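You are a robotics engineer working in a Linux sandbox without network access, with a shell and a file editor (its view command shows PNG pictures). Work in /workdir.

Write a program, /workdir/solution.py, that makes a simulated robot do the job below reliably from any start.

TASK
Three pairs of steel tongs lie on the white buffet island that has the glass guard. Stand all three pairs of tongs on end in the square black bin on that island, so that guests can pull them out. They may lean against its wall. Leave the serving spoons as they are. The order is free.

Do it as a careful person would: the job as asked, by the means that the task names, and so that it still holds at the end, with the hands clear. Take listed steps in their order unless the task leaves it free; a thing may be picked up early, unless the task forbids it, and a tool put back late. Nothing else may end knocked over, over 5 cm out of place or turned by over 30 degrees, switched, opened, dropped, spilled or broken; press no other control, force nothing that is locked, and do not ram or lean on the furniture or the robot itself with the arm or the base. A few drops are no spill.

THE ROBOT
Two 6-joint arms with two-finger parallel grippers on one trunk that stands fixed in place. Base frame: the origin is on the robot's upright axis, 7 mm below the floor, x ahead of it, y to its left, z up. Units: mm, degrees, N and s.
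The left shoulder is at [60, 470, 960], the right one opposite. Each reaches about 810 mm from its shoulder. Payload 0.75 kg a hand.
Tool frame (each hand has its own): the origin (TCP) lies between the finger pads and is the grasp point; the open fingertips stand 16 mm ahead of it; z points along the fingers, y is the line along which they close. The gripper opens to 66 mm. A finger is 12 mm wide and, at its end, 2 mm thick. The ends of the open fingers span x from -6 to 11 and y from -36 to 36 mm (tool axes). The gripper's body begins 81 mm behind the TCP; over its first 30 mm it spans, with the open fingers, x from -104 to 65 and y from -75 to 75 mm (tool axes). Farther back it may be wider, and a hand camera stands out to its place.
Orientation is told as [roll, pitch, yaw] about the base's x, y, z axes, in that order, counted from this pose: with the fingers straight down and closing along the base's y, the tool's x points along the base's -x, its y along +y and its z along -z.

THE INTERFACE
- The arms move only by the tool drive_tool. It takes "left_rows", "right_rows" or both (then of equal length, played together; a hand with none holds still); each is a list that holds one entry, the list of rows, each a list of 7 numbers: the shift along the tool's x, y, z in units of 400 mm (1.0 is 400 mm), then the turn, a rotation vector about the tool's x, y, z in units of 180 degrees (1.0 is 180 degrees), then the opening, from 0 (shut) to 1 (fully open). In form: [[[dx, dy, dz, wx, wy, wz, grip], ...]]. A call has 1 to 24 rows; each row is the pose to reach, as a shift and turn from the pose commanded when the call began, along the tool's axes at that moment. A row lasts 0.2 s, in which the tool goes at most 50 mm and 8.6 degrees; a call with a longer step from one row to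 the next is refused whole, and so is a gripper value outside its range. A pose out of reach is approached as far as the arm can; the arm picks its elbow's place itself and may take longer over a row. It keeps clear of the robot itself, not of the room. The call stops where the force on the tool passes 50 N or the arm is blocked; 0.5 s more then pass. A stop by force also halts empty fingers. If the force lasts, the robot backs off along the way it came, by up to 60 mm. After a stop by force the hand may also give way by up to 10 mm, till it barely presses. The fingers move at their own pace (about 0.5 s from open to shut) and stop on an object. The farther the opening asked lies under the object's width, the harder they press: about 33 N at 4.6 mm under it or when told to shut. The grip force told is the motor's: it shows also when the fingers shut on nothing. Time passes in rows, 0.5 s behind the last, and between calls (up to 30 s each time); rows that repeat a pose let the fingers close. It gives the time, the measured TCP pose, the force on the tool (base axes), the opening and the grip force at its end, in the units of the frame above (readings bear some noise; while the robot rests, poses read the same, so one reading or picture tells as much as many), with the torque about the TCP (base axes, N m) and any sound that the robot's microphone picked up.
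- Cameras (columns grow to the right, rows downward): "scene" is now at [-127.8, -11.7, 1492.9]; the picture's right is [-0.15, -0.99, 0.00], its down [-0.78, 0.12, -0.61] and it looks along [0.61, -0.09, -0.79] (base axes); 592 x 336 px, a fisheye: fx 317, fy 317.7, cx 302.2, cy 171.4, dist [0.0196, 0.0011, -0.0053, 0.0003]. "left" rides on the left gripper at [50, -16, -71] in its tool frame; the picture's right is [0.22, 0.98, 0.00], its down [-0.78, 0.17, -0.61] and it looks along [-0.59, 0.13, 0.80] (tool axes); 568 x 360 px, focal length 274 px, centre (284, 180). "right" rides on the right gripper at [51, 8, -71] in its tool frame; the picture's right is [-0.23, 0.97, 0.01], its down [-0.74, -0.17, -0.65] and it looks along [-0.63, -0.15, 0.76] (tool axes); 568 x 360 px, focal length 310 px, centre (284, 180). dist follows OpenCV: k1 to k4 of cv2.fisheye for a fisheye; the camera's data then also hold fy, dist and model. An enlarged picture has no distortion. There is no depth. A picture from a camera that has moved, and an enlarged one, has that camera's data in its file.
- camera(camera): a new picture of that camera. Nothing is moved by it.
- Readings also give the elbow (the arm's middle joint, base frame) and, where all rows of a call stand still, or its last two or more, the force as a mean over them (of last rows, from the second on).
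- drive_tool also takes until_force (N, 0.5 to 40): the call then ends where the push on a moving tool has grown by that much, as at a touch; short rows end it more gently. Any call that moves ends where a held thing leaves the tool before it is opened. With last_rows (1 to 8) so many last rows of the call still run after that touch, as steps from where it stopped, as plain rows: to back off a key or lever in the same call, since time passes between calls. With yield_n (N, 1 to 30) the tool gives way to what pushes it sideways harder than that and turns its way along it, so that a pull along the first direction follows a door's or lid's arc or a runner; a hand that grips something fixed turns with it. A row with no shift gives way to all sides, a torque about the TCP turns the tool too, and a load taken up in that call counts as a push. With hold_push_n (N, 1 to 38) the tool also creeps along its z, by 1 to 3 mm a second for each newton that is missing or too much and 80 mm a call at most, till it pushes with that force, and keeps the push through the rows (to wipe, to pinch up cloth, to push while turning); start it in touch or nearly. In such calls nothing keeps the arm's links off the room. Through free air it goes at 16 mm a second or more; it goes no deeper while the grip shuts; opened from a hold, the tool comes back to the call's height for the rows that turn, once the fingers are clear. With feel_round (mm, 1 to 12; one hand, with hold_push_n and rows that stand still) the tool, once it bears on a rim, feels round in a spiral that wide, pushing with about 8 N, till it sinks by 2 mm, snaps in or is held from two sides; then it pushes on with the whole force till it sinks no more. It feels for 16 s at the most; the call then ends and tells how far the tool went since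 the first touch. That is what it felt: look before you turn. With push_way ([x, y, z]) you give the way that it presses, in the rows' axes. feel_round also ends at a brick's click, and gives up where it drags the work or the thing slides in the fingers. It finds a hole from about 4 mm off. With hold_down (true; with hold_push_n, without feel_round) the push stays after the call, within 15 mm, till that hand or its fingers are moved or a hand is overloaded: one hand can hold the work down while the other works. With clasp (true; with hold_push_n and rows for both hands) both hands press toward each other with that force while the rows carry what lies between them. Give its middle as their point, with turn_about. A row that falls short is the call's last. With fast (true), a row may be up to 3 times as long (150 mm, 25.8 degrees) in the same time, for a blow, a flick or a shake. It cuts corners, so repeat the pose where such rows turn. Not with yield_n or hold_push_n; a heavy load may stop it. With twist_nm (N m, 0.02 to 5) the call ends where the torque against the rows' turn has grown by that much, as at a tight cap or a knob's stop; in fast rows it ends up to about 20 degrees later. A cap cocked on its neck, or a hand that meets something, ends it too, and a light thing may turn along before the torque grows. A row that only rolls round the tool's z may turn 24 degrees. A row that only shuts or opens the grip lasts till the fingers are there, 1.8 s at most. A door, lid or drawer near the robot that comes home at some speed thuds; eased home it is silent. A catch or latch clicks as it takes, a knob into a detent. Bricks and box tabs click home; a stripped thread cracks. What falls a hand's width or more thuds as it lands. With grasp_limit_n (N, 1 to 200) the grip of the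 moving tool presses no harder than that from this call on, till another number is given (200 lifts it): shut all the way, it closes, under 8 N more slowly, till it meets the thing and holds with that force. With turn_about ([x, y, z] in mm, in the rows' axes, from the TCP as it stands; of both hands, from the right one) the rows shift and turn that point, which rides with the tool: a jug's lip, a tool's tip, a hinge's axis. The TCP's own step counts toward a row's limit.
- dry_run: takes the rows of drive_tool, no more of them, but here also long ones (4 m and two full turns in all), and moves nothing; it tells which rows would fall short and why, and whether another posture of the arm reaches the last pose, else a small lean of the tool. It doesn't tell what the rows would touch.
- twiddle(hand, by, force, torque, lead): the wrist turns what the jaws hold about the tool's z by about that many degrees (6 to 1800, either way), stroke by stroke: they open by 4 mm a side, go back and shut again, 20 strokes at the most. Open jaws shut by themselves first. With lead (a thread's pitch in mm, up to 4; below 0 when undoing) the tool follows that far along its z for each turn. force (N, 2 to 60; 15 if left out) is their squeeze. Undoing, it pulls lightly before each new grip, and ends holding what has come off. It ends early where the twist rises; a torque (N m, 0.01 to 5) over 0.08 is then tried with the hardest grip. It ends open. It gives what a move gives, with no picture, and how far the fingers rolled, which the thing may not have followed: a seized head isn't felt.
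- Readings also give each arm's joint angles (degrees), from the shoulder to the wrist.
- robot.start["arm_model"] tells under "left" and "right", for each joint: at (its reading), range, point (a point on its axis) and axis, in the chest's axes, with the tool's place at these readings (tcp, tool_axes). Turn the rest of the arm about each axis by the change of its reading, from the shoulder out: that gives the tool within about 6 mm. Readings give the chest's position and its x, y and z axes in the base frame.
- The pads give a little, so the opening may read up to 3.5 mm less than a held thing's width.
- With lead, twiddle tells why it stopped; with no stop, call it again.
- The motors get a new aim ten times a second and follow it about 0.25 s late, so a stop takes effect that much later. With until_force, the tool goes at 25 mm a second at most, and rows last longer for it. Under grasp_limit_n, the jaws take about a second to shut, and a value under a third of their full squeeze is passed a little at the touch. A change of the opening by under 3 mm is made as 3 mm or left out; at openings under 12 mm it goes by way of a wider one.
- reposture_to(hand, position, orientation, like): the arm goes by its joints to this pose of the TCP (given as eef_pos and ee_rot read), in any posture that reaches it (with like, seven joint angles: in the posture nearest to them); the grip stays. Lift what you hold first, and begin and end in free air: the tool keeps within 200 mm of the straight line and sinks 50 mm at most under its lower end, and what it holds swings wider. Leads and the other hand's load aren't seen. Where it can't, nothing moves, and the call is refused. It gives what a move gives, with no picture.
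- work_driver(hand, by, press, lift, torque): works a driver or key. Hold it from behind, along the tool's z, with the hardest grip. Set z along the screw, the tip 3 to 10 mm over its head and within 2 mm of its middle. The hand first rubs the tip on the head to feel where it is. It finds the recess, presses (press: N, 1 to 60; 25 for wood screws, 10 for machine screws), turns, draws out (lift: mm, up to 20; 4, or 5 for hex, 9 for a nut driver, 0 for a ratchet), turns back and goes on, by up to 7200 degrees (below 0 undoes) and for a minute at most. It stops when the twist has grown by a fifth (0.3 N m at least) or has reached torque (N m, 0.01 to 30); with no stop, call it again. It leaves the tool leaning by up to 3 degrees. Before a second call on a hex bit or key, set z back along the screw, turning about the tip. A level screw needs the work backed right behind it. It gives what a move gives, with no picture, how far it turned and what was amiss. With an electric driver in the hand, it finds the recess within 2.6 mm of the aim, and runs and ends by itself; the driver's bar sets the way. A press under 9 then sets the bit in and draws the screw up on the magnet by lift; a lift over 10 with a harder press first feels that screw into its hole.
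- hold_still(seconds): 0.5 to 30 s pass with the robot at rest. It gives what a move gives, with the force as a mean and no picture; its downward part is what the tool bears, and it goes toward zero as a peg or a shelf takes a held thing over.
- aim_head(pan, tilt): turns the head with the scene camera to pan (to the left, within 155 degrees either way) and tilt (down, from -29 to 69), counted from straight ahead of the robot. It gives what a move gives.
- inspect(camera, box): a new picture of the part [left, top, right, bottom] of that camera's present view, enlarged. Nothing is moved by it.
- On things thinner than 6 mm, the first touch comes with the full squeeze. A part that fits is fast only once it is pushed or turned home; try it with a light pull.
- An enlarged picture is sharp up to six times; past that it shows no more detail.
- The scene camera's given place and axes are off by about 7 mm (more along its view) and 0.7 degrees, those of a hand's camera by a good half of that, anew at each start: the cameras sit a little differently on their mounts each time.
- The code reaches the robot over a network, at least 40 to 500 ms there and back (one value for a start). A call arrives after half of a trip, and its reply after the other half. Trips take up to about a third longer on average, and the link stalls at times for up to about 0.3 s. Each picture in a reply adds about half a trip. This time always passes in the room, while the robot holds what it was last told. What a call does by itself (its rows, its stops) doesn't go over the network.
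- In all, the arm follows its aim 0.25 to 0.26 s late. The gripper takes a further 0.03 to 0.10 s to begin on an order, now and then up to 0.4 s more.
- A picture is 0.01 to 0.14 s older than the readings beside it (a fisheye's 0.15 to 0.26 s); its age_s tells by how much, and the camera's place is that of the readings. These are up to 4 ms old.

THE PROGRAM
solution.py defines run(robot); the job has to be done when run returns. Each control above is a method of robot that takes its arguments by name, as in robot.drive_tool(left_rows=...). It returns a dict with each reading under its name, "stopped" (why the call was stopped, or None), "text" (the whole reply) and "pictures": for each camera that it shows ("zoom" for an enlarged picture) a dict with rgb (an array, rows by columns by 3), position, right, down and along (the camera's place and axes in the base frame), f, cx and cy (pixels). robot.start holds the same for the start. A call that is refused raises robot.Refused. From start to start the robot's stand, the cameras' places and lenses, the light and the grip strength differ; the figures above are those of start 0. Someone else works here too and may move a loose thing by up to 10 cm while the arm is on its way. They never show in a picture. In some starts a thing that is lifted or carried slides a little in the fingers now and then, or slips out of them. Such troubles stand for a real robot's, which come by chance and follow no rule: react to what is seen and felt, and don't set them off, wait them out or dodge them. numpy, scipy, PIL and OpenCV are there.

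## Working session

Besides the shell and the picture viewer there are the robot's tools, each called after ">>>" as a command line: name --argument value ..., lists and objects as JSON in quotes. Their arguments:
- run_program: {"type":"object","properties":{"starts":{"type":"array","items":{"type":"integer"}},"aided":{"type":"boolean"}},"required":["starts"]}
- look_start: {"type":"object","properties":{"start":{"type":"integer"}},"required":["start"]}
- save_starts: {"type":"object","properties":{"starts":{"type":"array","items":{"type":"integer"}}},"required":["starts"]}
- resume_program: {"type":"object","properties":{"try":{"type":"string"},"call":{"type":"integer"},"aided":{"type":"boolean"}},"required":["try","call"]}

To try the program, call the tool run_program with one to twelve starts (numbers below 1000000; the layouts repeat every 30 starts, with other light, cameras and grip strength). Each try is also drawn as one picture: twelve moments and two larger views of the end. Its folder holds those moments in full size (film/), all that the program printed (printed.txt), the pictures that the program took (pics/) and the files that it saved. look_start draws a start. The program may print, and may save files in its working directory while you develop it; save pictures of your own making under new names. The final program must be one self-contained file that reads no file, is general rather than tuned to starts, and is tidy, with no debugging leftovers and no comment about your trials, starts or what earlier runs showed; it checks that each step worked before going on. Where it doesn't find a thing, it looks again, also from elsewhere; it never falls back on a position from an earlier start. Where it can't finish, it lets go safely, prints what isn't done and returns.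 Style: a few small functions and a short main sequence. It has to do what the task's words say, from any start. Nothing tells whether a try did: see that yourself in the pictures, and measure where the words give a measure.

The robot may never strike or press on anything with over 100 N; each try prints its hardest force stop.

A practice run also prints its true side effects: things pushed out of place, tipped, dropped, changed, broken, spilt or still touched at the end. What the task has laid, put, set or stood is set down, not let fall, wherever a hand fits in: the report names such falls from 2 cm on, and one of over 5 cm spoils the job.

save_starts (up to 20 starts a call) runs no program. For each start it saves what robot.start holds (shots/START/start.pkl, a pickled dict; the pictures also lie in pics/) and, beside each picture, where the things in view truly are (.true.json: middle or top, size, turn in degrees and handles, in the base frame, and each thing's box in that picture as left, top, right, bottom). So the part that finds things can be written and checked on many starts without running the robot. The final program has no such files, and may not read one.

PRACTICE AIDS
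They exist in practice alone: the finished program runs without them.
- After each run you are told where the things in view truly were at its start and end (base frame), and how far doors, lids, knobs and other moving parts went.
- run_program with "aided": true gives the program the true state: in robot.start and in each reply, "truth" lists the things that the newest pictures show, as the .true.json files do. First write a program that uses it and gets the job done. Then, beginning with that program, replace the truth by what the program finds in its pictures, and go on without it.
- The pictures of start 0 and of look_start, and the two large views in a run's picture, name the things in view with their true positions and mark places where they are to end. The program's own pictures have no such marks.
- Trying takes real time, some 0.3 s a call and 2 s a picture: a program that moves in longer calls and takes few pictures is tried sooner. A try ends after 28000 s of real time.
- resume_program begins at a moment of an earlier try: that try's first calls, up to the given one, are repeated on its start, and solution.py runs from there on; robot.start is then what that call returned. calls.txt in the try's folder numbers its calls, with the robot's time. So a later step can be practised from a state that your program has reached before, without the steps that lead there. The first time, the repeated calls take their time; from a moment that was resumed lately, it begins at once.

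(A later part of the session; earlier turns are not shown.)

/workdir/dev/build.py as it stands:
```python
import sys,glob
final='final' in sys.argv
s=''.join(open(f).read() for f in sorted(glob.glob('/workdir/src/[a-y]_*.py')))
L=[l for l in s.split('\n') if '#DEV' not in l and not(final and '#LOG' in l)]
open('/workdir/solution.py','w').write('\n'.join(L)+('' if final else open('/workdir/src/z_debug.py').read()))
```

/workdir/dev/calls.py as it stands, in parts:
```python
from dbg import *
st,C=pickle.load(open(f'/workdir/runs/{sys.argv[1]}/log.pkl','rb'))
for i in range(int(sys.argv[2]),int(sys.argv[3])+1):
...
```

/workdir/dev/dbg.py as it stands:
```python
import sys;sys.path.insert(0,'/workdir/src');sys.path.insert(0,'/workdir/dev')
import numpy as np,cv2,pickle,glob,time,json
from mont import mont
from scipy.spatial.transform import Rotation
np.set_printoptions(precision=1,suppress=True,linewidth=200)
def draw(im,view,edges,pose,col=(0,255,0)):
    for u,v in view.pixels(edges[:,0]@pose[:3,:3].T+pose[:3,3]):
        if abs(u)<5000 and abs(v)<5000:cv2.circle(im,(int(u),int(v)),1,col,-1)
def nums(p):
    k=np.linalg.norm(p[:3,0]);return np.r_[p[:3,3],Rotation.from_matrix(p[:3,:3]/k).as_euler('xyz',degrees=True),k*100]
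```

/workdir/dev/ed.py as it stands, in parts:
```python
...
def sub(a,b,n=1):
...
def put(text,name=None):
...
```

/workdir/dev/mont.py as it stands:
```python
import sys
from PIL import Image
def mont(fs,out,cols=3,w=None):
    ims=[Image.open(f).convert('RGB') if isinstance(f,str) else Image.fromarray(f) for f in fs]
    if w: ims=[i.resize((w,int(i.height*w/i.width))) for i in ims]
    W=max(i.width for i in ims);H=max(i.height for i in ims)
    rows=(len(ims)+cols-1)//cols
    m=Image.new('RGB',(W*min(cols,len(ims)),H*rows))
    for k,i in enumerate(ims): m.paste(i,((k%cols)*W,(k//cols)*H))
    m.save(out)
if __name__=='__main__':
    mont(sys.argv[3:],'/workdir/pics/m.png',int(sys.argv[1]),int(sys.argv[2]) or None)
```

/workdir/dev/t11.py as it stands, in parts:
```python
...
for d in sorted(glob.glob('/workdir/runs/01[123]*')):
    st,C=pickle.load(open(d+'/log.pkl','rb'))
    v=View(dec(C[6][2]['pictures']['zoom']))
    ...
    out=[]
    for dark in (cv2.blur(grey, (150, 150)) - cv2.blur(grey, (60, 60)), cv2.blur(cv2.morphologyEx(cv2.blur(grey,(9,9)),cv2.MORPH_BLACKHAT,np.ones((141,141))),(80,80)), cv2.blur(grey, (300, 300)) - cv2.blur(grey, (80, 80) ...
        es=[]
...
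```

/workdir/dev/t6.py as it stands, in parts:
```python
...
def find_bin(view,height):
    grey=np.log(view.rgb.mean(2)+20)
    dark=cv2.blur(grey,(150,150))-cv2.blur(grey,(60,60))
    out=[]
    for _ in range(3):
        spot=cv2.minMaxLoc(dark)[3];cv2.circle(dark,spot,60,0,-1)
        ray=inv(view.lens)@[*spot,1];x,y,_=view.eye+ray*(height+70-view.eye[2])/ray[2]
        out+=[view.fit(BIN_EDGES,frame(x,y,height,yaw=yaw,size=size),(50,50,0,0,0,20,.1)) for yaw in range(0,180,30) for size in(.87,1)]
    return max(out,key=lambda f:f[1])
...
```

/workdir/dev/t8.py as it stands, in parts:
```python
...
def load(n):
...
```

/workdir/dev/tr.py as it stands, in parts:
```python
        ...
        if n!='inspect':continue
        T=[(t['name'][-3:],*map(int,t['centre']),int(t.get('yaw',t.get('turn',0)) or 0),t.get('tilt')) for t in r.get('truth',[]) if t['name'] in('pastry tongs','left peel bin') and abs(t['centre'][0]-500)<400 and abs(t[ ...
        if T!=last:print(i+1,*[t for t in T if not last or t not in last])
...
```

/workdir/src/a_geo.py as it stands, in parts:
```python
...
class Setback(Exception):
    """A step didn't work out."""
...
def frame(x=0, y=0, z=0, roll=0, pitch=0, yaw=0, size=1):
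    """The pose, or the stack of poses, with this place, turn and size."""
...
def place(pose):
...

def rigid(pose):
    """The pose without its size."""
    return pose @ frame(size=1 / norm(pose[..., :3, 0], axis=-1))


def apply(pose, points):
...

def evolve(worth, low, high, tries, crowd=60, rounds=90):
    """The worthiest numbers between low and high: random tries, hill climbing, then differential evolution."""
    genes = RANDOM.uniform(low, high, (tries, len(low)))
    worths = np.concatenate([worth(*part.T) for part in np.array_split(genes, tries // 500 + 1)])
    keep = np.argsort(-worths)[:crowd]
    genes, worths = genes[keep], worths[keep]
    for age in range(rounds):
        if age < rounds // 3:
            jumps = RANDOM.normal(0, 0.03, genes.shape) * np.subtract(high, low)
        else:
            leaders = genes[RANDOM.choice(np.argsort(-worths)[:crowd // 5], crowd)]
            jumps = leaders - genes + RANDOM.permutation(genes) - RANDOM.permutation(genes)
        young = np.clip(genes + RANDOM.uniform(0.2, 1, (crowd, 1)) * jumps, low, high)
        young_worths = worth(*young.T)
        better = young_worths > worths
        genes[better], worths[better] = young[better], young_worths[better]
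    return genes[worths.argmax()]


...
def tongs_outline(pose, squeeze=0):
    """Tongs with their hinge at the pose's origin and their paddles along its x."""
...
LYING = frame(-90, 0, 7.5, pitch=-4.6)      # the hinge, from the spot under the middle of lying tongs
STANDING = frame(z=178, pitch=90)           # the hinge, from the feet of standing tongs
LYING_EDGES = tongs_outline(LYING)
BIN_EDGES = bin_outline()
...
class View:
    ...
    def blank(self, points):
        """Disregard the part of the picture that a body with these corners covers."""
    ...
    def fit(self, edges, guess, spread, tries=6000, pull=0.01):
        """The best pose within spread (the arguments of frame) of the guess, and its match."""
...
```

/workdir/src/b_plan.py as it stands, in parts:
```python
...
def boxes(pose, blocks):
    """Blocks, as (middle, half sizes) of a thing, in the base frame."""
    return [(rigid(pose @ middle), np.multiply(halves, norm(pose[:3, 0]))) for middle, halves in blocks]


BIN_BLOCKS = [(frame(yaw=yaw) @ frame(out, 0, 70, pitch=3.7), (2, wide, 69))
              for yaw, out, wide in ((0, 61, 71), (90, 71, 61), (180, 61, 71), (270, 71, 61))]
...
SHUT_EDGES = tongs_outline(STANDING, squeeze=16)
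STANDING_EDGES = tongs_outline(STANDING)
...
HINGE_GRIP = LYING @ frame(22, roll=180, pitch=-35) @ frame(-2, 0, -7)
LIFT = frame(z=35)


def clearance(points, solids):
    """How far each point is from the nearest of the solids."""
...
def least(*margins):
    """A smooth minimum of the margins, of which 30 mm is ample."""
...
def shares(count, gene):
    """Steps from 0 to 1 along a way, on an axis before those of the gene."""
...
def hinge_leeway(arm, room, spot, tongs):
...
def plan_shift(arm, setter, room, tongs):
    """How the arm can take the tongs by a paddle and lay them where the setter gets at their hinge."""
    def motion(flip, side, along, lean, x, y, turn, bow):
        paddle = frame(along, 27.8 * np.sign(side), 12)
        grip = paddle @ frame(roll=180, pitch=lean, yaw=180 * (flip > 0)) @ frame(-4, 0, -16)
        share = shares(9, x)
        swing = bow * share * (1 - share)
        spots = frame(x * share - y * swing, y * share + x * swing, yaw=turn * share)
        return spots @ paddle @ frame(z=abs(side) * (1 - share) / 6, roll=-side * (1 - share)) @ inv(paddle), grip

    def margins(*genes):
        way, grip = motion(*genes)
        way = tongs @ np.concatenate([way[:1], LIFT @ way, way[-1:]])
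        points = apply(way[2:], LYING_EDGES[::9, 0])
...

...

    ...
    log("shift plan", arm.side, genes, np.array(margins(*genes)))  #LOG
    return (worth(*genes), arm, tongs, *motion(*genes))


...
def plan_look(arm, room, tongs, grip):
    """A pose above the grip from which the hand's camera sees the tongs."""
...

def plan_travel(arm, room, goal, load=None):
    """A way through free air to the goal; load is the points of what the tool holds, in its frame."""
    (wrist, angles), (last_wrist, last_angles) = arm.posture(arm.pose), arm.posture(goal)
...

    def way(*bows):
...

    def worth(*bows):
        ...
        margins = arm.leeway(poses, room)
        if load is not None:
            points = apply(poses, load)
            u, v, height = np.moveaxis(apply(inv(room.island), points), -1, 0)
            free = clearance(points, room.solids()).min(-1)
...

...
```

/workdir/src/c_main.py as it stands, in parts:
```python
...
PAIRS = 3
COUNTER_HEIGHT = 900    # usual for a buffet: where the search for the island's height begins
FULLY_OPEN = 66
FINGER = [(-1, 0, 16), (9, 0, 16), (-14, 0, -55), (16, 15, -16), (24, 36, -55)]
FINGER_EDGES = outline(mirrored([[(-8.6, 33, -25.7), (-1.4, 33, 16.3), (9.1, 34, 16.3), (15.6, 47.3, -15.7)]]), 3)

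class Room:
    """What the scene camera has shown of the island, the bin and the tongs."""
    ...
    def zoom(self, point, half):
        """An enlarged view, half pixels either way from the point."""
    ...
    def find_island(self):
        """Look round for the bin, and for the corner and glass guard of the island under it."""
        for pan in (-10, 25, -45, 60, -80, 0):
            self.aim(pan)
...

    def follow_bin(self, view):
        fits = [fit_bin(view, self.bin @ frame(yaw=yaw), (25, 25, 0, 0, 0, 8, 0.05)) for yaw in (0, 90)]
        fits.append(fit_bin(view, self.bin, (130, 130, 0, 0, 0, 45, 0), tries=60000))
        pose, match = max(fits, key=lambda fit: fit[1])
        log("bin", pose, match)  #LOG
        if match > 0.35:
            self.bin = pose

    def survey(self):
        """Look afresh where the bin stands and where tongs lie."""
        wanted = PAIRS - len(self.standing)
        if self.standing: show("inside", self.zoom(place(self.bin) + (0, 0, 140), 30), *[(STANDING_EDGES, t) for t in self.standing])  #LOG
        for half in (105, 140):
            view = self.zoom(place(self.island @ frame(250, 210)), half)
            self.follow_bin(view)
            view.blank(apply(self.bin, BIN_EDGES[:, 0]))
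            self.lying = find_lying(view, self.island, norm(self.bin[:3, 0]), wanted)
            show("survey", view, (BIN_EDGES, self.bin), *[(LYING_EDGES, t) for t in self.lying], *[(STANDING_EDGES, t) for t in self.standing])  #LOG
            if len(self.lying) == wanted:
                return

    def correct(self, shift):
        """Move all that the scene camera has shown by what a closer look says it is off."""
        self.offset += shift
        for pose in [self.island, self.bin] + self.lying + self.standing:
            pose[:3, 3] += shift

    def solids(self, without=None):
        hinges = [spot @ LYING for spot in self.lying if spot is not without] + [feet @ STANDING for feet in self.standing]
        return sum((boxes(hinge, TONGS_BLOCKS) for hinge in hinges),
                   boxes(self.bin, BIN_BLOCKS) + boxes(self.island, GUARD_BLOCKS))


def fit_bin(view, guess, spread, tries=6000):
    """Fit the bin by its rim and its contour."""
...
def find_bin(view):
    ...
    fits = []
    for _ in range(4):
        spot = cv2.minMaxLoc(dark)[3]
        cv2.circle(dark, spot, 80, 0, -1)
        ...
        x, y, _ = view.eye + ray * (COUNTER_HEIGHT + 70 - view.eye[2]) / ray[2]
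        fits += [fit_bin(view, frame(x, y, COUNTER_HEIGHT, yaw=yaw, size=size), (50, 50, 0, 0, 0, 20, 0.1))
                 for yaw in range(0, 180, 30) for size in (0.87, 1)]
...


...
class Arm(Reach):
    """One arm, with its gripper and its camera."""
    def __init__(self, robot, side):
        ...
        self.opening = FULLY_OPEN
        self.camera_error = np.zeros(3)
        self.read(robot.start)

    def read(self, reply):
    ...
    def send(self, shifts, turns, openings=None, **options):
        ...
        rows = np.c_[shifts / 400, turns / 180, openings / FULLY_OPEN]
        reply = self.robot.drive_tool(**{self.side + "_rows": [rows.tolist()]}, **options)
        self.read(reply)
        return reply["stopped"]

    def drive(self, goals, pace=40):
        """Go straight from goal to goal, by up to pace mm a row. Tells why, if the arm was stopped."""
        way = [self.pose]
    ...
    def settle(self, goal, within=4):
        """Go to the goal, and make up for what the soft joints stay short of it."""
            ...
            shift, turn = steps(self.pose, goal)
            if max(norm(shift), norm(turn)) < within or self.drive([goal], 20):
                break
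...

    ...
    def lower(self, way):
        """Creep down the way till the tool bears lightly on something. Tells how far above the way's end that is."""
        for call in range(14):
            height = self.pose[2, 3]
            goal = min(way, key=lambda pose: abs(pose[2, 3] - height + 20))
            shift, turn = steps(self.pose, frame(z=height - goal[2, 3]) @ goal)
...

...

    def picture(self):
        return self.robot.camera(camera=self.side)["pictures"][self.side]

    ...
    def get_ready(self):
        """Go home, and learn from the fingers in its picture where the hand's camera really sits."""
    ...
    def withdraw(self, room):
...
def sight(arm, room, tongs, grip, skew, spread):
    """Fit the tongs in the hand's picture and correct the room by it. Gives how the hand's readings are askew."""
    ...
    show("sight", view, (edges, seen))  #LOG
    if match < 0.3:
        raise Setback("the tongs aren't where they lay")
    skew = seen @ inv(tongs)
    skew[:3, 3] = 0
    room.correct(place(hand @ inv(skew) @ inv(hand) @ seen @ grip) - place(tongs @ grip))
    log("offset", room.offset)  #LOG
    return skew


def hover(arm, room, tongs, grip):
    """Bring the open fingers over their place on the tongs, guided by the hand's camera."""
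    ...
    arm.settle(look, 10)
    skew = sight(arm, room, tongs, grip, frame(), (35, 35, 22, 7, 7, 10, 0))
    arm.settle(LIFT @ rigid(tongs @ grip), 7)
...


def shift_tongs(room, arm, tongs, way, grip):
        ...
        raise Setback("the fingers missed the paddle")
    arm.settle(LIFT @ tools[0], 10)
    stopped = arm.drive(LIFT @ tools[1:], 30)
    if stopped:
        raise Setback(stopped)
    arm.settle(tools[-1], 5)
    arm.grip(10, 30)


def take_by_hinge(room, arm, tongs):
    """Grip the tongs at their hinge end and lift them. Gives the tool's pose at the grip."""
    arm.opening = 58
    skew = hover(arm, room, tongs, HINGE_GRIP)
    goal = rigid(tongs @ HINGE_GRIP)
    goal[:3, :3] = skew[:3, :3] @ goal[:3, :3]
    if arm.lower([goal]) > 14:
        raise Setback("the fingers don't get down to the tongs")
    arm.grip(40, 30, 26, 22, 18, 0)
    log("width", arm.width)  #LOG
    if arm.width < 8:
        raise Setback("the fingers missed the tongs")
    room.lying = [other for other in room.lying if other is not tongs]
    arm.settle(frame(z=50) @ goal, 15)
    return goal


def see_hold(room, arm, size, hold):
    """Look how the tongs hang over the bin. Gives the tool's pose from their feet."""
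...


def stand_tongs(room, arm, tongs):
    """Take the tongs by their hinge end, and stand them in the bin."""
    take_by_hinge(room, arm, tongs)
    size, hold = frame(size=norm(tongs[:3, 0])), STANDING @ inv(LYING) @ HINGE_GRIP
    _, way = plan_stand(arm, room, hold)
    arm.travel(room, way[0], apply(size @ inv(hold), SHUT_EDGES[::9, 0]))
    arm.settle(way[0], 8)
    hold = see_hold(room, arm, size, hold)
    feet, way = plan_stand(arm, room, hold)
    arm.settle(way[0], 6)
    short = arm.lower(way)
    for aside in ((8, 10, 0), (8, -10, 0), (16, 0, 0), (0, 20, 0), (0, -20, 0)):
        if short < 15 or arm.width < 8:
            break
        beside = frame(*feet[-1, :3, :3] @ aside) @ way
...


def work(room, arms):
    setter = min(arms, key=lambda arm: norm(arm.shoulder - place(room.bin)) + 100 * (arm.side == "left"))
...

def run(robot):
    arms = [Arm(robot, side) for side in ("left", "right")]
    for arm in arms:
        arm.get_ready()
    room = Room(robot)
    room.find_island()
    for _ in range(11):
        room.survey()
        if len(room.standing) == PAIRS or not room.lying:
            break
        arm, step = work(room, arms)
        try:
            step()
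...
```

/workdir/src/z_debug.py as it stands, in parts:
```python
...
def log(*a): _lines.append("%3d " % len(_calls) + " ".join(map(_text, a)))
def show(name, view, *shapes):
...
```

```bash
cd /workdir/dev; cp -r ../src ../src_v1; cat > e1.py <<'E'
from ed import *
sub('''def rigid(pose):
    """The pose without its size."""
    return pose @ frame(size=1 / norm(pose[..., :3, 0], axis=-1))
''','''def size_of(pose):
    return norm(pose[..., :3, 0], axis=-1)


def rigid(pose):
    """The pose without its size."""
    return pose @ frame(size=1 / size_of(pose))


def facing(point, other):
    """The upright pose at the point whose x axis is turned to the other point."""
    x, y, _ = np.subtract(other, point)
    return frame(*point, yaw=np.degrees(np.arctan2(y, x)))
''')
sub("np.multiply(halves, norm(pose[:3, 0]))","np.multiply(halves, size_of(pose))")
sub('''LIFT = frame(z=35)
''','''HANGING = inv(STANDING @ inv(LYING) @ HINGE_GRIP)       # the feet of tongs, from the tool that has them in that grip
LIFT = frame(z=35)
''')
sub('''    return (worth(*genes), arm, tongs, *motion(*genes))''','''    return (worth(*genes), *motion(*genes))''')
put('''
def plan_stand(arm, room, load):
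    """The tool's way down into the bin with tongs that have their feet at load from it, and its margin."""
    middle = facing(place(room.bin), arm.shoulder) @ frame(size=size_of(load))
    slot, lean_wanted = [(-32, -6), (-4, -6), (26, 0)][len(room.standing)]

    def motion(yaw, x, y, lean, swing, back, top):
        share = 1 - shares(10, x)
        return middle @ frame(yaw=yaw) @ frame(x + back * share, y, 3 + top * share, pitch=lean + swing * share)

    def margin(*genes):
        feet = motion(*genes)
        tools = feet @ inv(load)
        way = np.concatenate([tools, [frame(z=30) @ tools[-1] @ frame(z=-50)]])
        shut = clearance(apply(feet, SHUT_EDGES[::5, 0]), room.solids()).min((0, -1))
        spread = clearance(apply(feet[-1], STANDING_EDGES[::5, 0]), boxes(room.bin, BIN_BLOCKS)).min(-1)
        return least(arm.leeway(way, room).min(0), shut, spread + 5)

    def worth(yaw, x, y, lean, swing, back, top):
        astray = np.hypot(x - slot, y) / 2 + abs(lean - lean_wanted) / 2 + abs(swing) / 10 + abs(back) / 20
        safety = margin(yaw, x, y, lean, swing, back, top)
        return safety / 2 + 3 * np.minimum(safety - 5, 0) - astray + top / 8

    genes = evolve(worth, (-50, -45, -35, -14, 0, 0, 160), (50, 50, 35, 10, 35, 40, 185), 1500)
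    log("stand plan", arm.side, genes, margin(*genes))  #LOG
    return motion(*genes) @ inv(load), margin(*genes)
''')
sub('''def plan_travel(arm, room, goal, load=None):
    """A way through free air to the goal; load is the points of what the tool holds, in its frame."""''','''def plan_travel(arm, room, goal):
    """A way through free air to the goal, for the arm and for the tongs that it carries."""''')
sub('''        if load is not None:
            points = apply(poses, load)
''','''        if arm.load is not None:
            points = apply(frame(z=-SAG) @ poses @ arm.load, SHUT_EDGES[::9, 0])
''')
sub('''LIFT = frame(z=35)
''','''LIFT = frame(z=35)
SAG = 12
''')
sub("cv2.blur(grey, (150, 150)) - cv2.blur(grey, (60, 60))","cv2.blur(grey, (300, 300)) - cv2.blur(grey, (80, 80))")
sub("(50, 50, 0, 0, 0, 20, 0.1))","(60, 60, 0, 0, 0, 20, 0.1))")
sub("    for _ in range(4):\n        spot = cv2","    for _ in range(3):\n        spot = cv2")
sub("(-10, 25, -45, 60, -80, 0)","(-10, -30, 15, -50, 40, -75, 65, 0)")
put('''
    def follow_bin(self, view):
        """Fit the bin anew, with what stands in it. Tells how far it has moved."""
        fits = [fit_bin(view, self.bin @ frame(yaw=yaw), (25, 25, 0, 0, 0, 8, 0.05)) for yaw in (0, 90)]
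        fits.append(fit_bin(view, self.bin, (130, 130, 0, 0, 0, 45, 0), tries=60000))
        pose, match = max(fits, key=lambda fit: fit[1])
        log("bin", pose, match, "moved", norm(place(pose - self.bin)))  #LOG
        if match < 0.42:
            return 0
        shift, self.bin = place(pose - self.bin), pose
        self.standing = [frame(*shift) @ feet for feet in self.standing]
        return norm(shift)

    def check_bin(self):
        view = self.zoom(place(self.bin) + (0, 0, 70), 90)
        moved = self.follow_bin(view)
        show("check", view, (BIN_EDGES, self.bin))  #LOG
        if moved > 25:
            raise Setback("the bin has been moved")

    def missing(self):
        return PAIRS - len(self.standing) - len(self.lying)

    def spot_tongs(self, view):
        """Add the lying tongs in the view to those that are known."""
        for pose, edges in [(self.bin, BIN_EDGES)] + [(spot, LYING_EDGES) for spot in self.lying]:
            view.blank(apply(pose, edges[:, 0]))
        for spot, match in find_lying(view, self.island, size_of(self.bin), PAIRS - len(self.lying)):
            if match < (0.35 if self.missing() else 0.45):
                break
            self.lying.append(spot)
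            del self.standing[PAIRS - len(self.lying):]
''')
put('''
    def survey(self):
        """Look afresh where the bin stands and where tongs lie."""
        self.lying = []
        if self.standing: show("inside", self.zoom(place(self.bin) + (0, 0, 140), 30), *[(STANDING_EDGES, t) for t in self.standing])  #LOG
        for half in (105, 140):
            view = self.zoom(place(self.island @ frame(250, 210)), half)
            self.follow_bin(view)
            self.spot_tongs(view)
            show("survey", view, (BIN_EDGES, self.bin), *[(LYING_EDGES, t) for t in self.lying], *[(STANDING_EDGES, t) for t in self.standing])  #LOG
            if not self.missing():
                return
''')
put('''
def find_lying(view, island, size, count):
    """So many spots on the island where tongs seem to lie, each with its match, the best first."""
    x, y = np.mgrid[10:620:5, 10:500:5].reshape(2, -1)
    spots, turns = island @ frame(x, y, size=size), frame(yaw=np.arange(0, 360, 6))
    matches = np.array([view.match(LYING_EDGES[::4], spots @ turn) for turn in turns])
    turn, spot = np.unravel_index(np.argsort(-matches, axis=None)[:8000], matches.shape)
    guesses = spots[spot] @ turns[turn]
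    for _ in range(count):
        best = guesses[np.argsort(-view.match(LYING_EDGES, guesses))[:5]]
        pose, match = max((view.fit(LYING_EDGES, guess, (15, 8, 0, 0, 0, 7, 0.04), 1000) for guess in best),
                          key=lambda fit: fit[1])
        log("lying", inv(island) @ pose, match)  #LOG
        yield pose, match
        view.blank(apply(pose, LYING_EDGES[:, 0]))
''')
sub('''        self.camera_error = np.zeros(3)
''','''        self.load = None    # the feet of the tongs that the tool holds by their hinge, in its frame
        self.camera_error = np.zeros(3)
''')
sub('''        self.read(reply)
        return reply["stopped"]''','''        self.read(reply)
        if self.load is not None and self.width < HINGE_WIDTH / 2:
            raise Setback("the tongs have slipped out")
        return reply["stopped"]''')
sub("FULLY_OPEN = 66\n","FULLY_OPEN = 66\nHINGE_WIDTH = 17\n")
sub('''            if max(norm(shift), norm(turn)) < within or self.drive([goal], 20):''','''            presses = self.force[2] > 22 and goal[2, 3] < self.pose[2, 3]
            if max(norm(shift), norm(turn)) < within or presses or self.drive([goal], 20):''')
put('''
    def travel(self, room, goal):
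        stopped = self.drive(plan_travel(self, room, goal))
        if stopped:
            raise Setback(stopped)
''')
sub("for call in range(14):","for call in range(18):")
sub('''    if match < 0.3:
        raise Setback("the tongs aren't where they lay")
    skew = seen @ inv(tongs)
    skew[:3, 3] = 0
    room.correct(place(hand @ inv(skew) @ inv(hand) @ seen @ grip) - place(tongs @ grip))
    log("offset", room.offset)  #LOG
''','''    if match < 0.42:
        raise Setback("the tongs aren't where they lay")
    skew = seen @ inv(tongs)
    skew[:3, 3] = 0
    error = place(hand @ inv(skew) @ inv(hand) @ seen @ grip) - place(tongs @ grip)
    if norm(error) > 32:
        room.correct(error / 2)
        raise Setback("the cameras disagree: the tongs may have been moved")
    room.correct(error)
    log("offset", room.offset)  #LOG
''')
sub('''    skew = sight(arm, room, tongs, grip, frame(), (35, 35, 22, 7, 7, 10, 0))''','''    room.check_bin()
    skew = sight(arm, room, tongs, grip, frame(), (45, 45, 22, 7, 7, 10, 0))''')
sub('''    arm.settle(LIFT @ tools[0], 10)
    stopped = arm.drive(LIFT @ tools[1:], 30)
    if stopped:
        raise Setback(stopped)
    arm.settle(tools[-1], 5)
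    arm.grip(10, 30)
''','''    arm.settle(LIFT @ tools[0], 10)
    stopped = arm.width < 0.8 or arm.drive(LIFT @ tools[1:], 30)
    if arm.width < 0.8:
        raise Setback("the paddle has slipped out")
    arm.lower([min(tools, key=lambda tool: norm(tool - arm.pose)) if stopped else tools[-1]])
    arm.grip(10, 30)
''')
put('''
def take_by_hinge(room, arm, tongs):
    """Grip the tongs at their hinge end and lift them."""
    arm.opening = 58
    skew = hover(arm, room, tongs, HINGE_GRIP)
    goal = rigid(tongs @ HINGE_GRIP)
    goal[:3, :3] = skew[:3, :3] @ goal[:3, :3]
    if arm.lower([goal]) > 14:
        raise Setback("the fingers don't get down to the tongs")
    arm.grip(40, 30, 26, 22, 18, 0)
    log("width", arm.width)  #LOG
    if arm.width > HINGE_WIDTH / 2:
        arm.settle(frame(z=50) @ goal, 15)
    if arm.width < HINGE_WIDTH / 2:
        raise Setback("the fingers haven't got the tongs")
    room.lying = [other for other in room.lying if other is not tongs]
    arm.load = frame(size=size_of(tongs)) @ HANGING
''')
put('''
def see_load(room, arm):
    """Look where the bin is, and how the tongs hang in the fingers above it."""
    view = room.zoom(place(room.bin) + (0, 0, 175), 85)
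    room.follow_bin(view)
    edges = tongs_outline(HANGING @ STANDING, squeeze=16)
    guesses = arm.pose @ frame(pitch=(0, -45, -90), size=size_of(arm.load))
    seen, match = max((view.fit(edges, guess, (25, 25, 25, 12, 28, 12, 0), 60000, 0.05) for guess in guesses),
                      key=lambda fit: fit[1])
    log("in hand", inv(guesses[0]) @ seen, match, arm.width)  #LOG
    show("above", view, (edges, seen), (BIN_EDGES, room.bin), (SHUT_EDGES[:1], seen @ HANGING))  #LOG
    if match < 0.24:
        raise Setback("the tongs can't be made out in the hand")
    arm.load = inv(arm.pose) @ seen @ HANGING


def bring_over_bin(room, arm):
    """Carry the tongs till a look shows them over their place in the bin. Gives the tool's way down."""
    way, _ = plan_stand(arm, room, arm.load)
    for _ in range(3):
        arm.travel(room, way[0])
        arm.settle(way[0], 8)
        see_load(room, arm)
        way, margin = plan_stand(arm, room, arm.load)
        if margin < -2:
            raise Setback("the tongs don't go into the bin as they are held")
        if norm(place((way[0] - arm.pose) @ arm.load)) < 35:
            break
    arm.settle(way[0], 6)
    return way


def set_in_bin(room, arm, way):
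    """Lower the tongs to the bin's floor, going round what they meet, and let go."""
    for aside in ((0, 0, 0), (8, 10, 0), (8, -10, 0), (16, 0, 0), (0, 20, 0), (0, -20, 0)):
        beside = frame(*(way[-1] @ arm.load)[:3, :3] @ aside) @ way
        if any(aside):
            arm.settle(at_height(beside, arm.pose[2, 3] + 20), 6)
        short = arm.lower(beside)
        if short < 18:
            break
    show("down", room.zoom(place(room.bin) + (0, 0, 120), 55), (SHUT_EDGES, arm.pose @ arm.load), (BIN_EDGES[:1], room.bin))  #LOG
    if not -22 < short < 18:
        arm.drive(way[way[:, 2, 3] > arm.pose[2, 3]][::-1], 15)
        raise Setback("the tongs don't bear on the bin's floor")
    room.standing.append(arm.release())
    arm.drive([frame(z=30) @ arm.pose], 15)


def lay_back(room, arm, tongs):
    """Lay the tongs down where they lay. If they hang askew, their tips touch first and they swivel back."""
    out, _, ahead = place(arm.load)
    droop = np.arctan2(HANGING[0, 3], HANGING[2, 3]) - np.arctan2(abs(out), ahead)
    slope = np.linspace(max(droop, 0) + 0.2, 0, 12)
    arc = frame(120 * (1 - np.cos(slope)), 0, 165 * np.sin(slope))
    way = rigid(tongs @ arc @ HINGE_GRIP @ frame(yaw=180 * (out < 0)))
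    log("lay back", np.degrees(droop), out)  #LOG
    arm.drive(plan_travel(arm, room, way[0]))
    arm.lower(way)
    arm.release()
''','def see_hold')
put('''
def stand_tongs(room, arm, tongs):
    """Take the tongs by their hinge end, and stand them in the bin."""
    take_by_hinge(room, arm, tongs)
    try:
        set_in_bin(room, arm, bring_over_bin(room, arm))
    except Setback:
        feet = arm.pose @ arm.load
        if arm.width > HINGE_WIDTH / 2:
            lay_back(room, arm, tongs)
        elif norm(place(feet - room.bin)[:2]) < 55:
            room.standing.append(frame(z=room.bin[2, 3] - feet[2, 3]) @ feet)
        raise
''')
sub('''    def picture(self):''','''    def release(self):
        """Let the tongs spread slowly. Gives the pose of their feet."""
        feet, self.load = self.pose @ self.load, None
        self.grip(*np.linspace(self.width + 4, 46, 7))
        return feet

    def picture(self):''')
sub("goal = min(way, key=lambda pose: abs(pose[2, 3] - height + 20))","goal = at_height(way, height - 20)")
sub('''def evolve(''','''def at_height(way, height):
    return min(way, key=lambda pose: abs(pose[2, 3] - height))


def evolve(''')
put('''
def options(room, arms):
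    """The steps that could come next, the simplest first: their worth, what to call, the arm and the rest."""
    for setter in arms:
        if plan_stand(setter, room, frame(size=size_of(room.bin)) @ HANGING)[1] < 1:
            continue
        lying = sorted(room.lying, key=lambda tongs: norm(place(tongs) - setter.shoulder))
        leeways = [hinge_leeway(setter, room, tongs, tongs) for tongs in lying]
        log("direct", np.array(leeways))  #LOG
        for tongs, leeway in zip(lying, leeways):
            yield 4 * (leeway - 3), stand_tongs, setter, tongs
        for tongs, leeway in zip(lying, leeways):
            shifts = []
            for arm in (arm for arm in arms if norm(place(tongs) - arm.shoulder) < 820):
                worth, way, grip = plan_shift(arm, setter, room, tongs)
                if hinge_leeway(setter, room, tongs @ way[-1], tongs) > leeway + 4:
                    shifts.append((worth, shift_tongs, arm, tongs, way, grip))
            yield from sorted(shifts, key=lambda shift: -shift[0])


def next_step(room, arms):
    """The first step that has room enough, else the least cramped one."""
    best = (-45,)
    for option in options(room, arms):
        best = max(best, option, key=lambda step: step[0])
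        if best[0] > 0:
            break
    if not best[1:]:
        raise Setback("they can't be reached" if room.lying else "they weren't found")
    return best[1:]


def attempt(room, step, arm, *plan):
    """Do the step. Whether it works or not, the arm ends empty and out of the way."""
    try:
        step(room, arm, *plan)
    except Setback as setback:
        log('SETBACK', str(setback))  #LOG
        arm.load = None
        arm.grip(max(arm.opening, 45))
    arm.withdraw(room)


def look_behind_bin(room, arm):
    """Search with the hand's camera where the bin hides the island from the head."""
    hidden = place(facing(place(room.bin), room.fisheye["position"]) @ frame(-160))
    spot = facing(hidden, arm.shoulder)
    look = plan_look(arm, room, spot, spot @ frame(170, 0, 110, roll=180, pitch=10))
    log("search", arm.side, look, arm.leeway(look, room))  #LOG
    if arm.leeway(look, room) > 0:
        arm.opening = FULLY_OPEN
        arm.travel(room, look)
        view = arm.view()
        room.spot_tongs(view)
        show("search", view, (BIN_EDGES, room.bin), *[(LYING_EDGES, t) for t in room.lying])  #LOG


def stand_all(room, arms):
    for _ in range(18):
        room.survey()
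        if len(room.standing) == PAIRS:
            return
        for arm in arms:
            if not room.lying:
                attempt(room, look_behind_bin, arm)
        attempt(room, *next_step(room, arms))
    raise Setback("too many attempts have failed")
''','def work')
put('''
def run(robot):
    arms = [Arm(robot, side) for side in ("right", "left")]
    room = Room(robot)
    try:
        for arm in arms:
            arm.get_ready()
        room.find_island()
        stand_all(room, arms)
    except Setback as setback:
        print(f"Not done: {PAIRS - len(room.standing)} of the {PAIRS} pairs of tongs aren't in the bin; {setback}.")
''')
sub('''        reply = self.robot.drive_tool(**{self.side + "_rows": [rows.tolist()]}, **options)
''','''        try:
            reply = self.robot.drive_tool(**{self.side + "_rows": [rows.tolist()]}, **options)
        except self.robot.Refused as refusal:
            log("REFUSED", str(refusal))  #LOG
            return str(refusal)
''')
E
python3 e1.py && python3 build.py && python3 -c "import sys;sys.path.insert(0,'/workdir');import solution;print(solution.HANGING.round(2))"
cat > rep.py <<'E'
# rep.py GLOB : one line for each run, and its setbacks
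from dbg import *
import re
for d in sorted(glob.glob(f'/workdir/runs/{sys.argv[1]}')):
    st,C=pickle.load(open(d+'/log.pkl','rb'));L=open(d+'/out.txt').read().split('\n')
    near=lambda r,w:[t for t in r.get('truth',[]) if t['name']==w and abs(t['centre'][0]-500)<400 and abs(t['centre'][1])<700]
    bins=[(i+1,near(r,'left peel bin')[0]['centre']) for i,(n,k,r) in enumerate(C) if near(r,'left peel bin')]
    mv=[(b[0],int(np.linalg.norm(np.subtract(a[1],b[1])))) for a,b in zip(bins,bins[1:]) if np.linalg.norm(np.subtract(a[1],b[1]))>2]
    low=lambda pat:min([float(m.group(1)) for l in L for m in [re.search(pat,l)] if m] or [9])
    print(d.split('/')[-1],len(C),'tilts',[t.get('tilt') for t in near(C[-1][2],'pastry tongs')],'bin moves',mv,'min: bin',low(r'\d bin \[.*\] (\S+)'),'sight',low(r'sight \[.*\] (\S+)'),'hand',low(r'in hand \[.*\] (\S+)'),'looks',sum('in hand' in l for l in L),'lowers',sum('lowered' in l for l in L))
    for l in L:
        m=re.search(r'in hand \[\S+ \S+ \S+ \S+ (\S+)',l);v=re.search(r'moved (\S+)$',l)
        if re.search('SETBACK|REFUSED|! S|Error|lay back|search',l) or (m and abs(float(m.group(1)))>12) or (v and float(v.group(1))>8):print('    ',l[:130])
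E
```

```text
[[  0.57  -0.    -0.82 129.79]
 [  0.    -1.     0.    -0.  ]
 [ -0.82  -0.    -0.57  96.48]
 [  0.     0.     0.     1.  ]]
```

>>> run_program --starts '[7,16,9,6,17,18,20,21]' --aided true

```text
start 7: the program ran to its end; ended at 391 s after 190 calls; force stops 0; side effects: none; picture: runs/014_start7/film.png
truly, at the start (base frame, mm): pastry tongs middle [432.0, -210.0, 919.0], turned 2.0 degrees; left peel bin middle [426.0, -371.0, 972.0], turned -92.0 degrees; pastry tongs middle [519.0, -250.0, 919.0], turned 2.0 degrees; pastry tongs middle [604.0, -356.0, 919.0], turned 2.0 degrees; tongs arm middle [470.0, -191.0, 921.0], turned to -0.0 degrees (shut 0.0, open 16.0); tongs arm middle [557.0, -231.0, 921.0], turned to -0.0 degrees (shut 0.0, open 16.0)
truly, at the end (base frame, mm): pastry tongs middle [473.0, -388.0, 996.0], turned 88.0 degrees; left peel bin middle [426.0, -371.0, 972.0], turned -92.0 degrees; pastry tongs middle [440.0, -392.0, 996.0], turned 91.0 degrees; pastry tongs middle [417.0, -390.0, 996.0], turned 91.0 degrees; tongs arm middle [417.0, -356.0, 979.0], turned to 3.1 degrees (shut 0.0, open 16.0); tongs arm middle [440.0, -353.0, 979.0], turned to -0.0 degrees (shut 0.0, open 16.0); tongs arm middle [474.0, -349.0, 979.0], turned to -0.0 degrees (shut 0.0, open 16.0)
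truly, parts that move: tongs arm turns from 0 (shut) to 16 (open) degrees: -0 at the start, -0 to -0 on the way, -0 at the end; tongs arm turns from 0 (shut) to 16 (open) degrees: -0 at the start, -0 to -0 on the way, -0 at the end; tongs arm turns from 0 (shut) to 16 (open) degrees: -0 at the start, -0 to -0 on the way, -0 at the end; tongs arm turns from 0 (shut) to 16 (open) degrees: -0 at the start, -0 to -0 on the way, -0 at the end; tongs arm turns from 0 (shut) to 16 (open) degrees: -0 at the start, -0 to -0 on the way, -0 at the end; tongs arm turns from 0 (shut) to 16 (open) degrees: -0 at the start, -0 to -0 on the way, -0 at the end; tongs arm turns from 0 (shut) to 16 (open) degrees: -0 at the start, -0 to -0 on the way, -0 at the end; tongs arm turns from 0 (shut) to 16 (open) degrees: -0 at the start, -0 to -0 on the way, -0 at the end

start 16: the program ran to its end; ended at 337 s after 183 calls; force stops 0; side effects: none; picture: runs/014_start16/film.png
truly, at the start (base frame, mm): pastry tongs middle [406.0, 163.0, 906.0], turned 48.0 degrees; left peel bin middle [512.0, 56.0, 955.0], turned -45.0 degrees; pastry tongs middle [490.0, 212.0, 906.0], turned 48.0 degrees; pastry tongs middle [626.0, 199.0, 906.0], turned 48.0 degrees; tongs arm middle [419.0, 201.0, 907.0], turned to -0.0 degrees (shut 0.0, open 16.0); tongs arm middle [503.0, 250.0, 907.0], turned to -0.0 degrees (shut 0.0, open 16.0)
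truly, at the end (base frame, mm): pastry tongs middle [548.0, 72.0, 977.0], turned 138.0 degrees; left peel bin middle [512.0, 56.0, 955.0], turned -45.0 degrees; pastry tongs middle [524.0, 55.0, 977.0], turned 142.0 degrees; pastry tongs middle [503.0, 34.0, 978.0], turned 137.0 degrees
truly, parts that move: tongs arm turns from 0 (shut) to 16 (open) degrees: -0 at the start, -0 to -0 on the way, -0 at the end; tongs arm turns from 0 (shut) to 16 (open) degrees: -0 at the start, -0 to -0 on the way, -0 at the end; tongs arm turns from 0 (shut) to 16 (open) degrees: -0 at the start, -0 to -0 on the way, -0 at the end; tongs arm turns from 0 (shut) to 16 (open) degrees: 0.3 at the start, 0.3 to 0.3 on the way, 0.3 at the end; tongs arm turns from 0 (shut) to 16 (open) degrees: -0 at the start, -0 to -0 on the way, -0 at the end; tongs arm turns from 0 (shut) to 16 (open) degrees: -0 at the start, -0 to -0 on the way, -0 at the end; tongs arm turns from 0 (shut) to 16 (open) degrees: -0 at the start, -0 to -0 on the way, -0 at the end; tongs arm turns from 0 (shut) to 16 (open) degrees: -0 at the start, -0 to -0 on the way, -0 at the end

start 9: the program ran to its end; ended at 406 s after 182 calls; force stops 0; side effects: none; picture: runs/014_start9/film.png
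truly, at the start (base frame, mm): pastry tongs middle [425.0, 48.0, 907.0], turned 39.0 degrees; left peel bin middle [517.0, -60.0, 954.0], turned -61.0 degrees; pastry tongs middle [514.0, 98.0, 907.0], turned 39.0 degrees; pastry tongs middle [645.0, 63.0, 907.0], turned 39.0 degrees; tongs arm middle [442.0, 82.0, 908.0], turned to -0.0 degrees (shut 0.0, open 16.0); tongs arm middle [531.0, 132.0, 908.0], turned to -0.0 degrees (shut 0.0, open 16.0)
truly, at the end (base frame, mm): pastry tongs middle [557.0, -58.0, 975.0], turned 112.0 degrees; left peel bin middle [517.0, -60.0, 954.0], turned -61.0 degrees; pastry tongs middle [534.0, -79.0, 965.0], turned 104.0 degrees; pastry tongs middle [496.0, -87.0, 976.0], turned 104.0 degrees
truly, parts that move: tongs arm turns from 0 (shut) to 16 (open) degrees: -0 at the start, -0 to -0 on the way, -0 at the end; tongs arm turns from 0 (shut) to 16 (open) degrees: -0 at the start, -0 to -0 on the way, -0 at the end; tongs arm turns from 0 (shut) to 16 (open) degrees: -0 at the start, -0 to -0 on the way, -0 at the end; tongs arm turns from 0 (shut) to 16 (open) degrees: -0 at the start, -0 to -0 on the way, -0 at the end; tongs arm turns from 0 (shut) to 16 (open) degrees: -0 at the start, -0 to -0 on the way, -0 at the end; tongs arm turns from 0 (shut) to 16 (open) degrees: -0 at the start, -0 to -0 on the way, -0 at the end; tongs arm turns from 0 (shut) to 16 (open) degrees: -0 at the start, -0 to -0 on the way, -0 at the end; tongs arm turns from 0 (shut) to 16 (open) degrees: -0 at the start, -0 to -0 on the way, -0 at the end

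start 6: the program ran to its end; ended at 270 s after 124 calls; force stops 0; side effects: peel bin left was pushed out of place; picture: runs/014_start6/film.png
truly, at the start (base frame, mm): pastry tongs middle [436.0, 33.0, 916.0], turned 47.0 degrees; left peel bin middle [543.0, -67.0, 964.0], turned -41.0 degrees; pastry tongs middle [517.0, 95.0, 916.0], turned 47.0 degrees; pastry tongs middle [652.0, 78.0, 916.0], turned 47.0 degrees
truly, at the end (base frame, mm): pastry tongs middle [329.0, 108.0, 975.0], turned -177.0 degrees; left peel bin middle [329.0, 97.0, 964.0], turned -7.0 degrees; pastry tongs middle [463.0, 140.0, 916.0], turned -27.0 degrees; tongs arm middle [294.0, 96.0, 963.0], turned to -0.0 degrees (shut 0.0, open 16.0)
truly, parts that move: tongs arm turns from 0 (shut) to 16 (open) degrees: -0 at the start, -0 to -0 on the way, -0 at the end; tongs arm turns from 0 (shut) to 16 (open) degrees: -0 at the start, -0 to -0 on the way, -0 at the end; tongs arm turns from 0 (shut) to 16 (open) degrees: -0 at the start, -0 to -0 on the way, -0 at the end; tongs arm turns from 0 (shut) to 16 (open) degrees: -0 at the start, -0 to -0 on the way, -0 at the end; tongs arm turns from 0 (shut) to 16 (open) degrees: -0 at the start, -0 to -0 on the way, -0 at the end; tongs arm turns from 0 (shut) to 16 (open) degrees: -0 at the start, -0 to -0 on the way, -0 at the end; tongs arm turns from 0 (shut) to 16 (open) degrees: -0 at the start, -0 to -0 on the way, -0 at the end; tongs arm turns from 0 (shut) to 16 (open) degrees: -0 at the start, -0 to -0 on the way, -0 at the end
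Not done: 3 of the 3 pairs of tongs aren't in the bin; they weren't found.

start 17: the program ran to its end; ended at 378 s after 187 calls; force stops 0; side effects: none; picture: runs/014_start17/film.png
truly, at the start (base frame, mm): pastry tongs middle [435.0, 29.0, 921.0], turned 39.0 degrees; left peel bin middle [519.0, -93.0, 972.0], turned -49.0 degrees; pastry tongs middle [520.0, 62.0, 921.0], turned 41.0 degrees; pastry tongs middle [658.0, 36.0, 921.0], turned 39.0 degrees
truly, at the end (base frame, mm): pastry tongs middle [558.0, -85.0, 995.0], turned 128.0 degrees; left peel bin middle [519.0, -93.0, 972.0], turned -49.0 degrees; pastry tongs middle [536.0, -99.0, 996.0], turned 128.0 degrees; pastry tongs middle [504.0, -121.0, 995.0], turned 121.0 degrees
truly, parts that move: tongs arm turns from 0 (shut) to 16 (open) degrees: -0 at the start, -0 to -0 on the way, -0 at the end; tongs arm turns from 0 (shut) to 16 (open) degrees: -0 at the start, -0 to -0 on the way, -0 at the end; tongs arm turns from 0 (shut) to 16 (open) degrees: -0 at the start, -0 to -0 on the way, -0 at the end; tongs arm turns from 0 (shut) to 16 (open) degrees: -0 at the start, -0 to -0 on the way, -0 at the end; tongs arm turns from 0 (shut) to 16 (open) degrees: -0 at the start, -0 to -0 on the way, -0 at the end; tongs arm turns from 0 (shut) to 16 (open) degrees: -0 at the start, -0 to -0 on the way, -0 at the end; tongs arm turns from 0 (shut) to 16 (open) degrees: -0 at the start, -0 to -0 on the way, -0 at the end; tongs arm turns from 0 (shut) to 16 (open) degrees: -0 at the start, -0 to -0 on the way, -0 at the end

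start 18: the program ran to its end; ended at 365 s after 180 calls; force stops 0; side effects: none; picture: runs/014_start18/film.png
truly, at the start (base frame, mm): pastry tongs middle [430.0, 124.0, 920.0], turned 45.0 degrees; left peel bin middle [542.0, 22.0, 969.0], turned -45.0 degrees; pastry tongs middle [522.0, 187.0, 920.0], turned 45.0 degrees; pastry tongs middle [656.0, 165.0, 920.0], turned 45.0 degrees; tongs arm middle [444.0, 160.0, 922.0], turned to -0.0 degrees (shut 0.0, open 16.0); tongs arm middle [536.0, 224.0, 922.0], turned to -0.0 degrees (shut 0.0, open 16.0)
truly, at the end (base frame, mm): pastry tongs middle [581.0, 31.0, 991.0], turned 136.0 degrees; left peel bin middle [542.0, 22.0, 969.0], turned -45.0 degrees; pastry tongs middle [561.0, 14.0, 991.0], turned 136.0 degrees; pastry tongs middle [538.0, -17.0, 991.0], turned 134.0 degrees
truly, parts that move: tongs arm turns from 0 (shut) to 16 (open) degrees: -0 at the start, -0 to -0 on the way, -0 at the end; tongs arm turns from 0 (shut) to 16 (open) degrees: -0 at the start, -0 to -0 on the way, -0 at the end; tongs arm turns from 0 (shut) to 16 (open) degrees: -0 at the start, -0 to -0 on the way, -0 at the end; tongs arm turns from 0 (shut) to 16 (open) degrees: -0 at the start, -0 to -0 on the way, -0 at the end; tongs arm turns from 0 (shut) to 16 (open) degrees: -0 at the start, -0 to -0 on the way, -0 at the end; tongs arm turns from 0 (shut) to 16 (open) degrees: -0 at the start, -0 to -0 on the way, -0 at the end; tongs arm turns from 0 (shut) to 16 (open) degrees: -0 at the start, -0 to -0 on the way, -0 at the end; tongs arm turns from 0 (shut) to 16 (open) degrees: -0 at the start, -0 to -0 on the way, -0 at the end

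start 20: the program ran to its end; ended at 717 s after 286 calls; force stops 1, the hardest at 67 N; side effects: peel bin left tipped; island tongs on the floor; peel bin left was pushed out of place; peel bin left hangs over the edge; picture: runs/014_start20/film.png
truly, at the start (base frame, mm): pastry tongs middle [401.0, 128.0, 923.0], turned 50.0 degrees; left peel bin middle [509.0, 46.0, 972.0], turned -40.0 degrees; pastry tongs middle [487.0, 199.0, 923.0], turned 50.0 degrees; pastry tongs middle [623.0, 190.0, 923.0], turned 50.0 degrees; tongs arm middle [412.0, 166.0, 924.0], turned to -0.0 degrees (shut 0.0, open 16.0); tongs arm middle [498.0, 237.0, 924.0], turned to -0.0 degrees (shut 0.0, open 16.0)
truly, at the end (base frame, mm): pastry tongs middle [343.0, -108.0, 15.0], turned 142.0 degrees; left peel bin middle [417.0, 65.0, 966.0], turned -49.0 degrees; pastry tongs middle [512.0, 84.0, 950.0], turned -12.0 degrees
truly, parts that move: tongs arm turns from 0 (shut) to 16 (open) degrees: -0 at the start, -0 to -0 on the way, -0 at the end; tongs arm turns from 0 (shut) to 16 (open) degrees: -0 at the start, -0 to -0 on the way, -0 at the end; tongs arm turns from 0 (shut) to 16 (open) degrees: -0 at the start, -0 to -0 on the way, -0 at the end; tongs arm turns from 0 (shut) to 16 (open) degrees: -0 at the start, -0 to -0 on the way, -0 at the end; tongs arm turns from 0 (shut) to 16 (open) degrees: -0 at the start, -0 to -0 on the way, -0 at the end; tongs arm turns from 0 (shut) to 16 (open) degrees: -0 at the start, -0 to -0 on the way, -0 at the end; tongs arm turns from 0 (shut) to 16 (open) degrees: -0 at the start, -0 to -0 on the way, -0 at the end; tongs arm turns from 0 (shut) to 16 (open) degrees: -0 at the start,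 -0 to -0 on the way, -0 at the end
Not done: 3 of the 3 pairs of tongs aren't in the bin; too many attempts have failed.

start 21: the program ran to its end; ended at 333 s after 187 calls; force stops 0; side effects: none; picture: runs/014_start21/film.png
truly, at the start (base frame, mm): pastry tongs middle [419.0, 115.0, 916.0], turned 52.0 degrees; left peel bin middle [529.0, 26.0, 964.0], turned -33.0 degrees; pastry tongs middle [494.0, 182.0, 916.0], turned 52.0 degrees; pastry tongs middle [630.0, 177.0, 916.0], turned 52.0 degrees; tongs arm middle [429.0, 151.0, 918.0], turned to -0.0 degrees (shut 0.0, open 16.0); tongs arm middle [504.0, 219.0, 918.0], turned to -0.0 degrees (shut 0.0, open 16.0)
truly, at the end (base frame, mm): pastry tongs middle [563.0, 41.0, 985.0], turned 141.0 degrees; left peel bin middle [529.0, 26.0, 964.0], turned -33.0 degrees; pastry tongs middle [564.0, 10.0, 985.0], turned 146.0 degrees; pastry tongs middle [530.0, 0.0, 985.0], turned 143.0 degrees
truly, parts that move: tongs arm turns from 0 (shut) to 16 (open) degrees: -0 at the start, -0 to -0 on the way, -0 at the end; tongs arm turns from 0 (shut) to 16 (open) degrees: -0 at the start, -0 to -0 on the way, -0 at the end; tongs arm turns from 0 (shut) to 16 (open) degrees: -0 at the start, -0 to -0 on the way, -0 at the end; tongs arm turns from 0 (shut) to 16 (open) degrees: -0 at the start, -0 to -0 on the way, -0 at the end; tongs arm turns from 0 (shut) to 16 (open) degrees: -0 at the start, -0 to -0 on the way, -0 at the end; tongs arm turns from 0 (shut) to 16 (open) degrees: -0 at the start, -0 to -0 on the way, -0 at the end; tongs arm turns from 0 (shut) to 16 (open) degrees: -0 at the start, -0 to -0 on the way, -0 at the end; tongs arm turns from 0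 (shut) to 16 (open) degrees: -0 at the start, -0 to -0 on the way, -0 at the end
```

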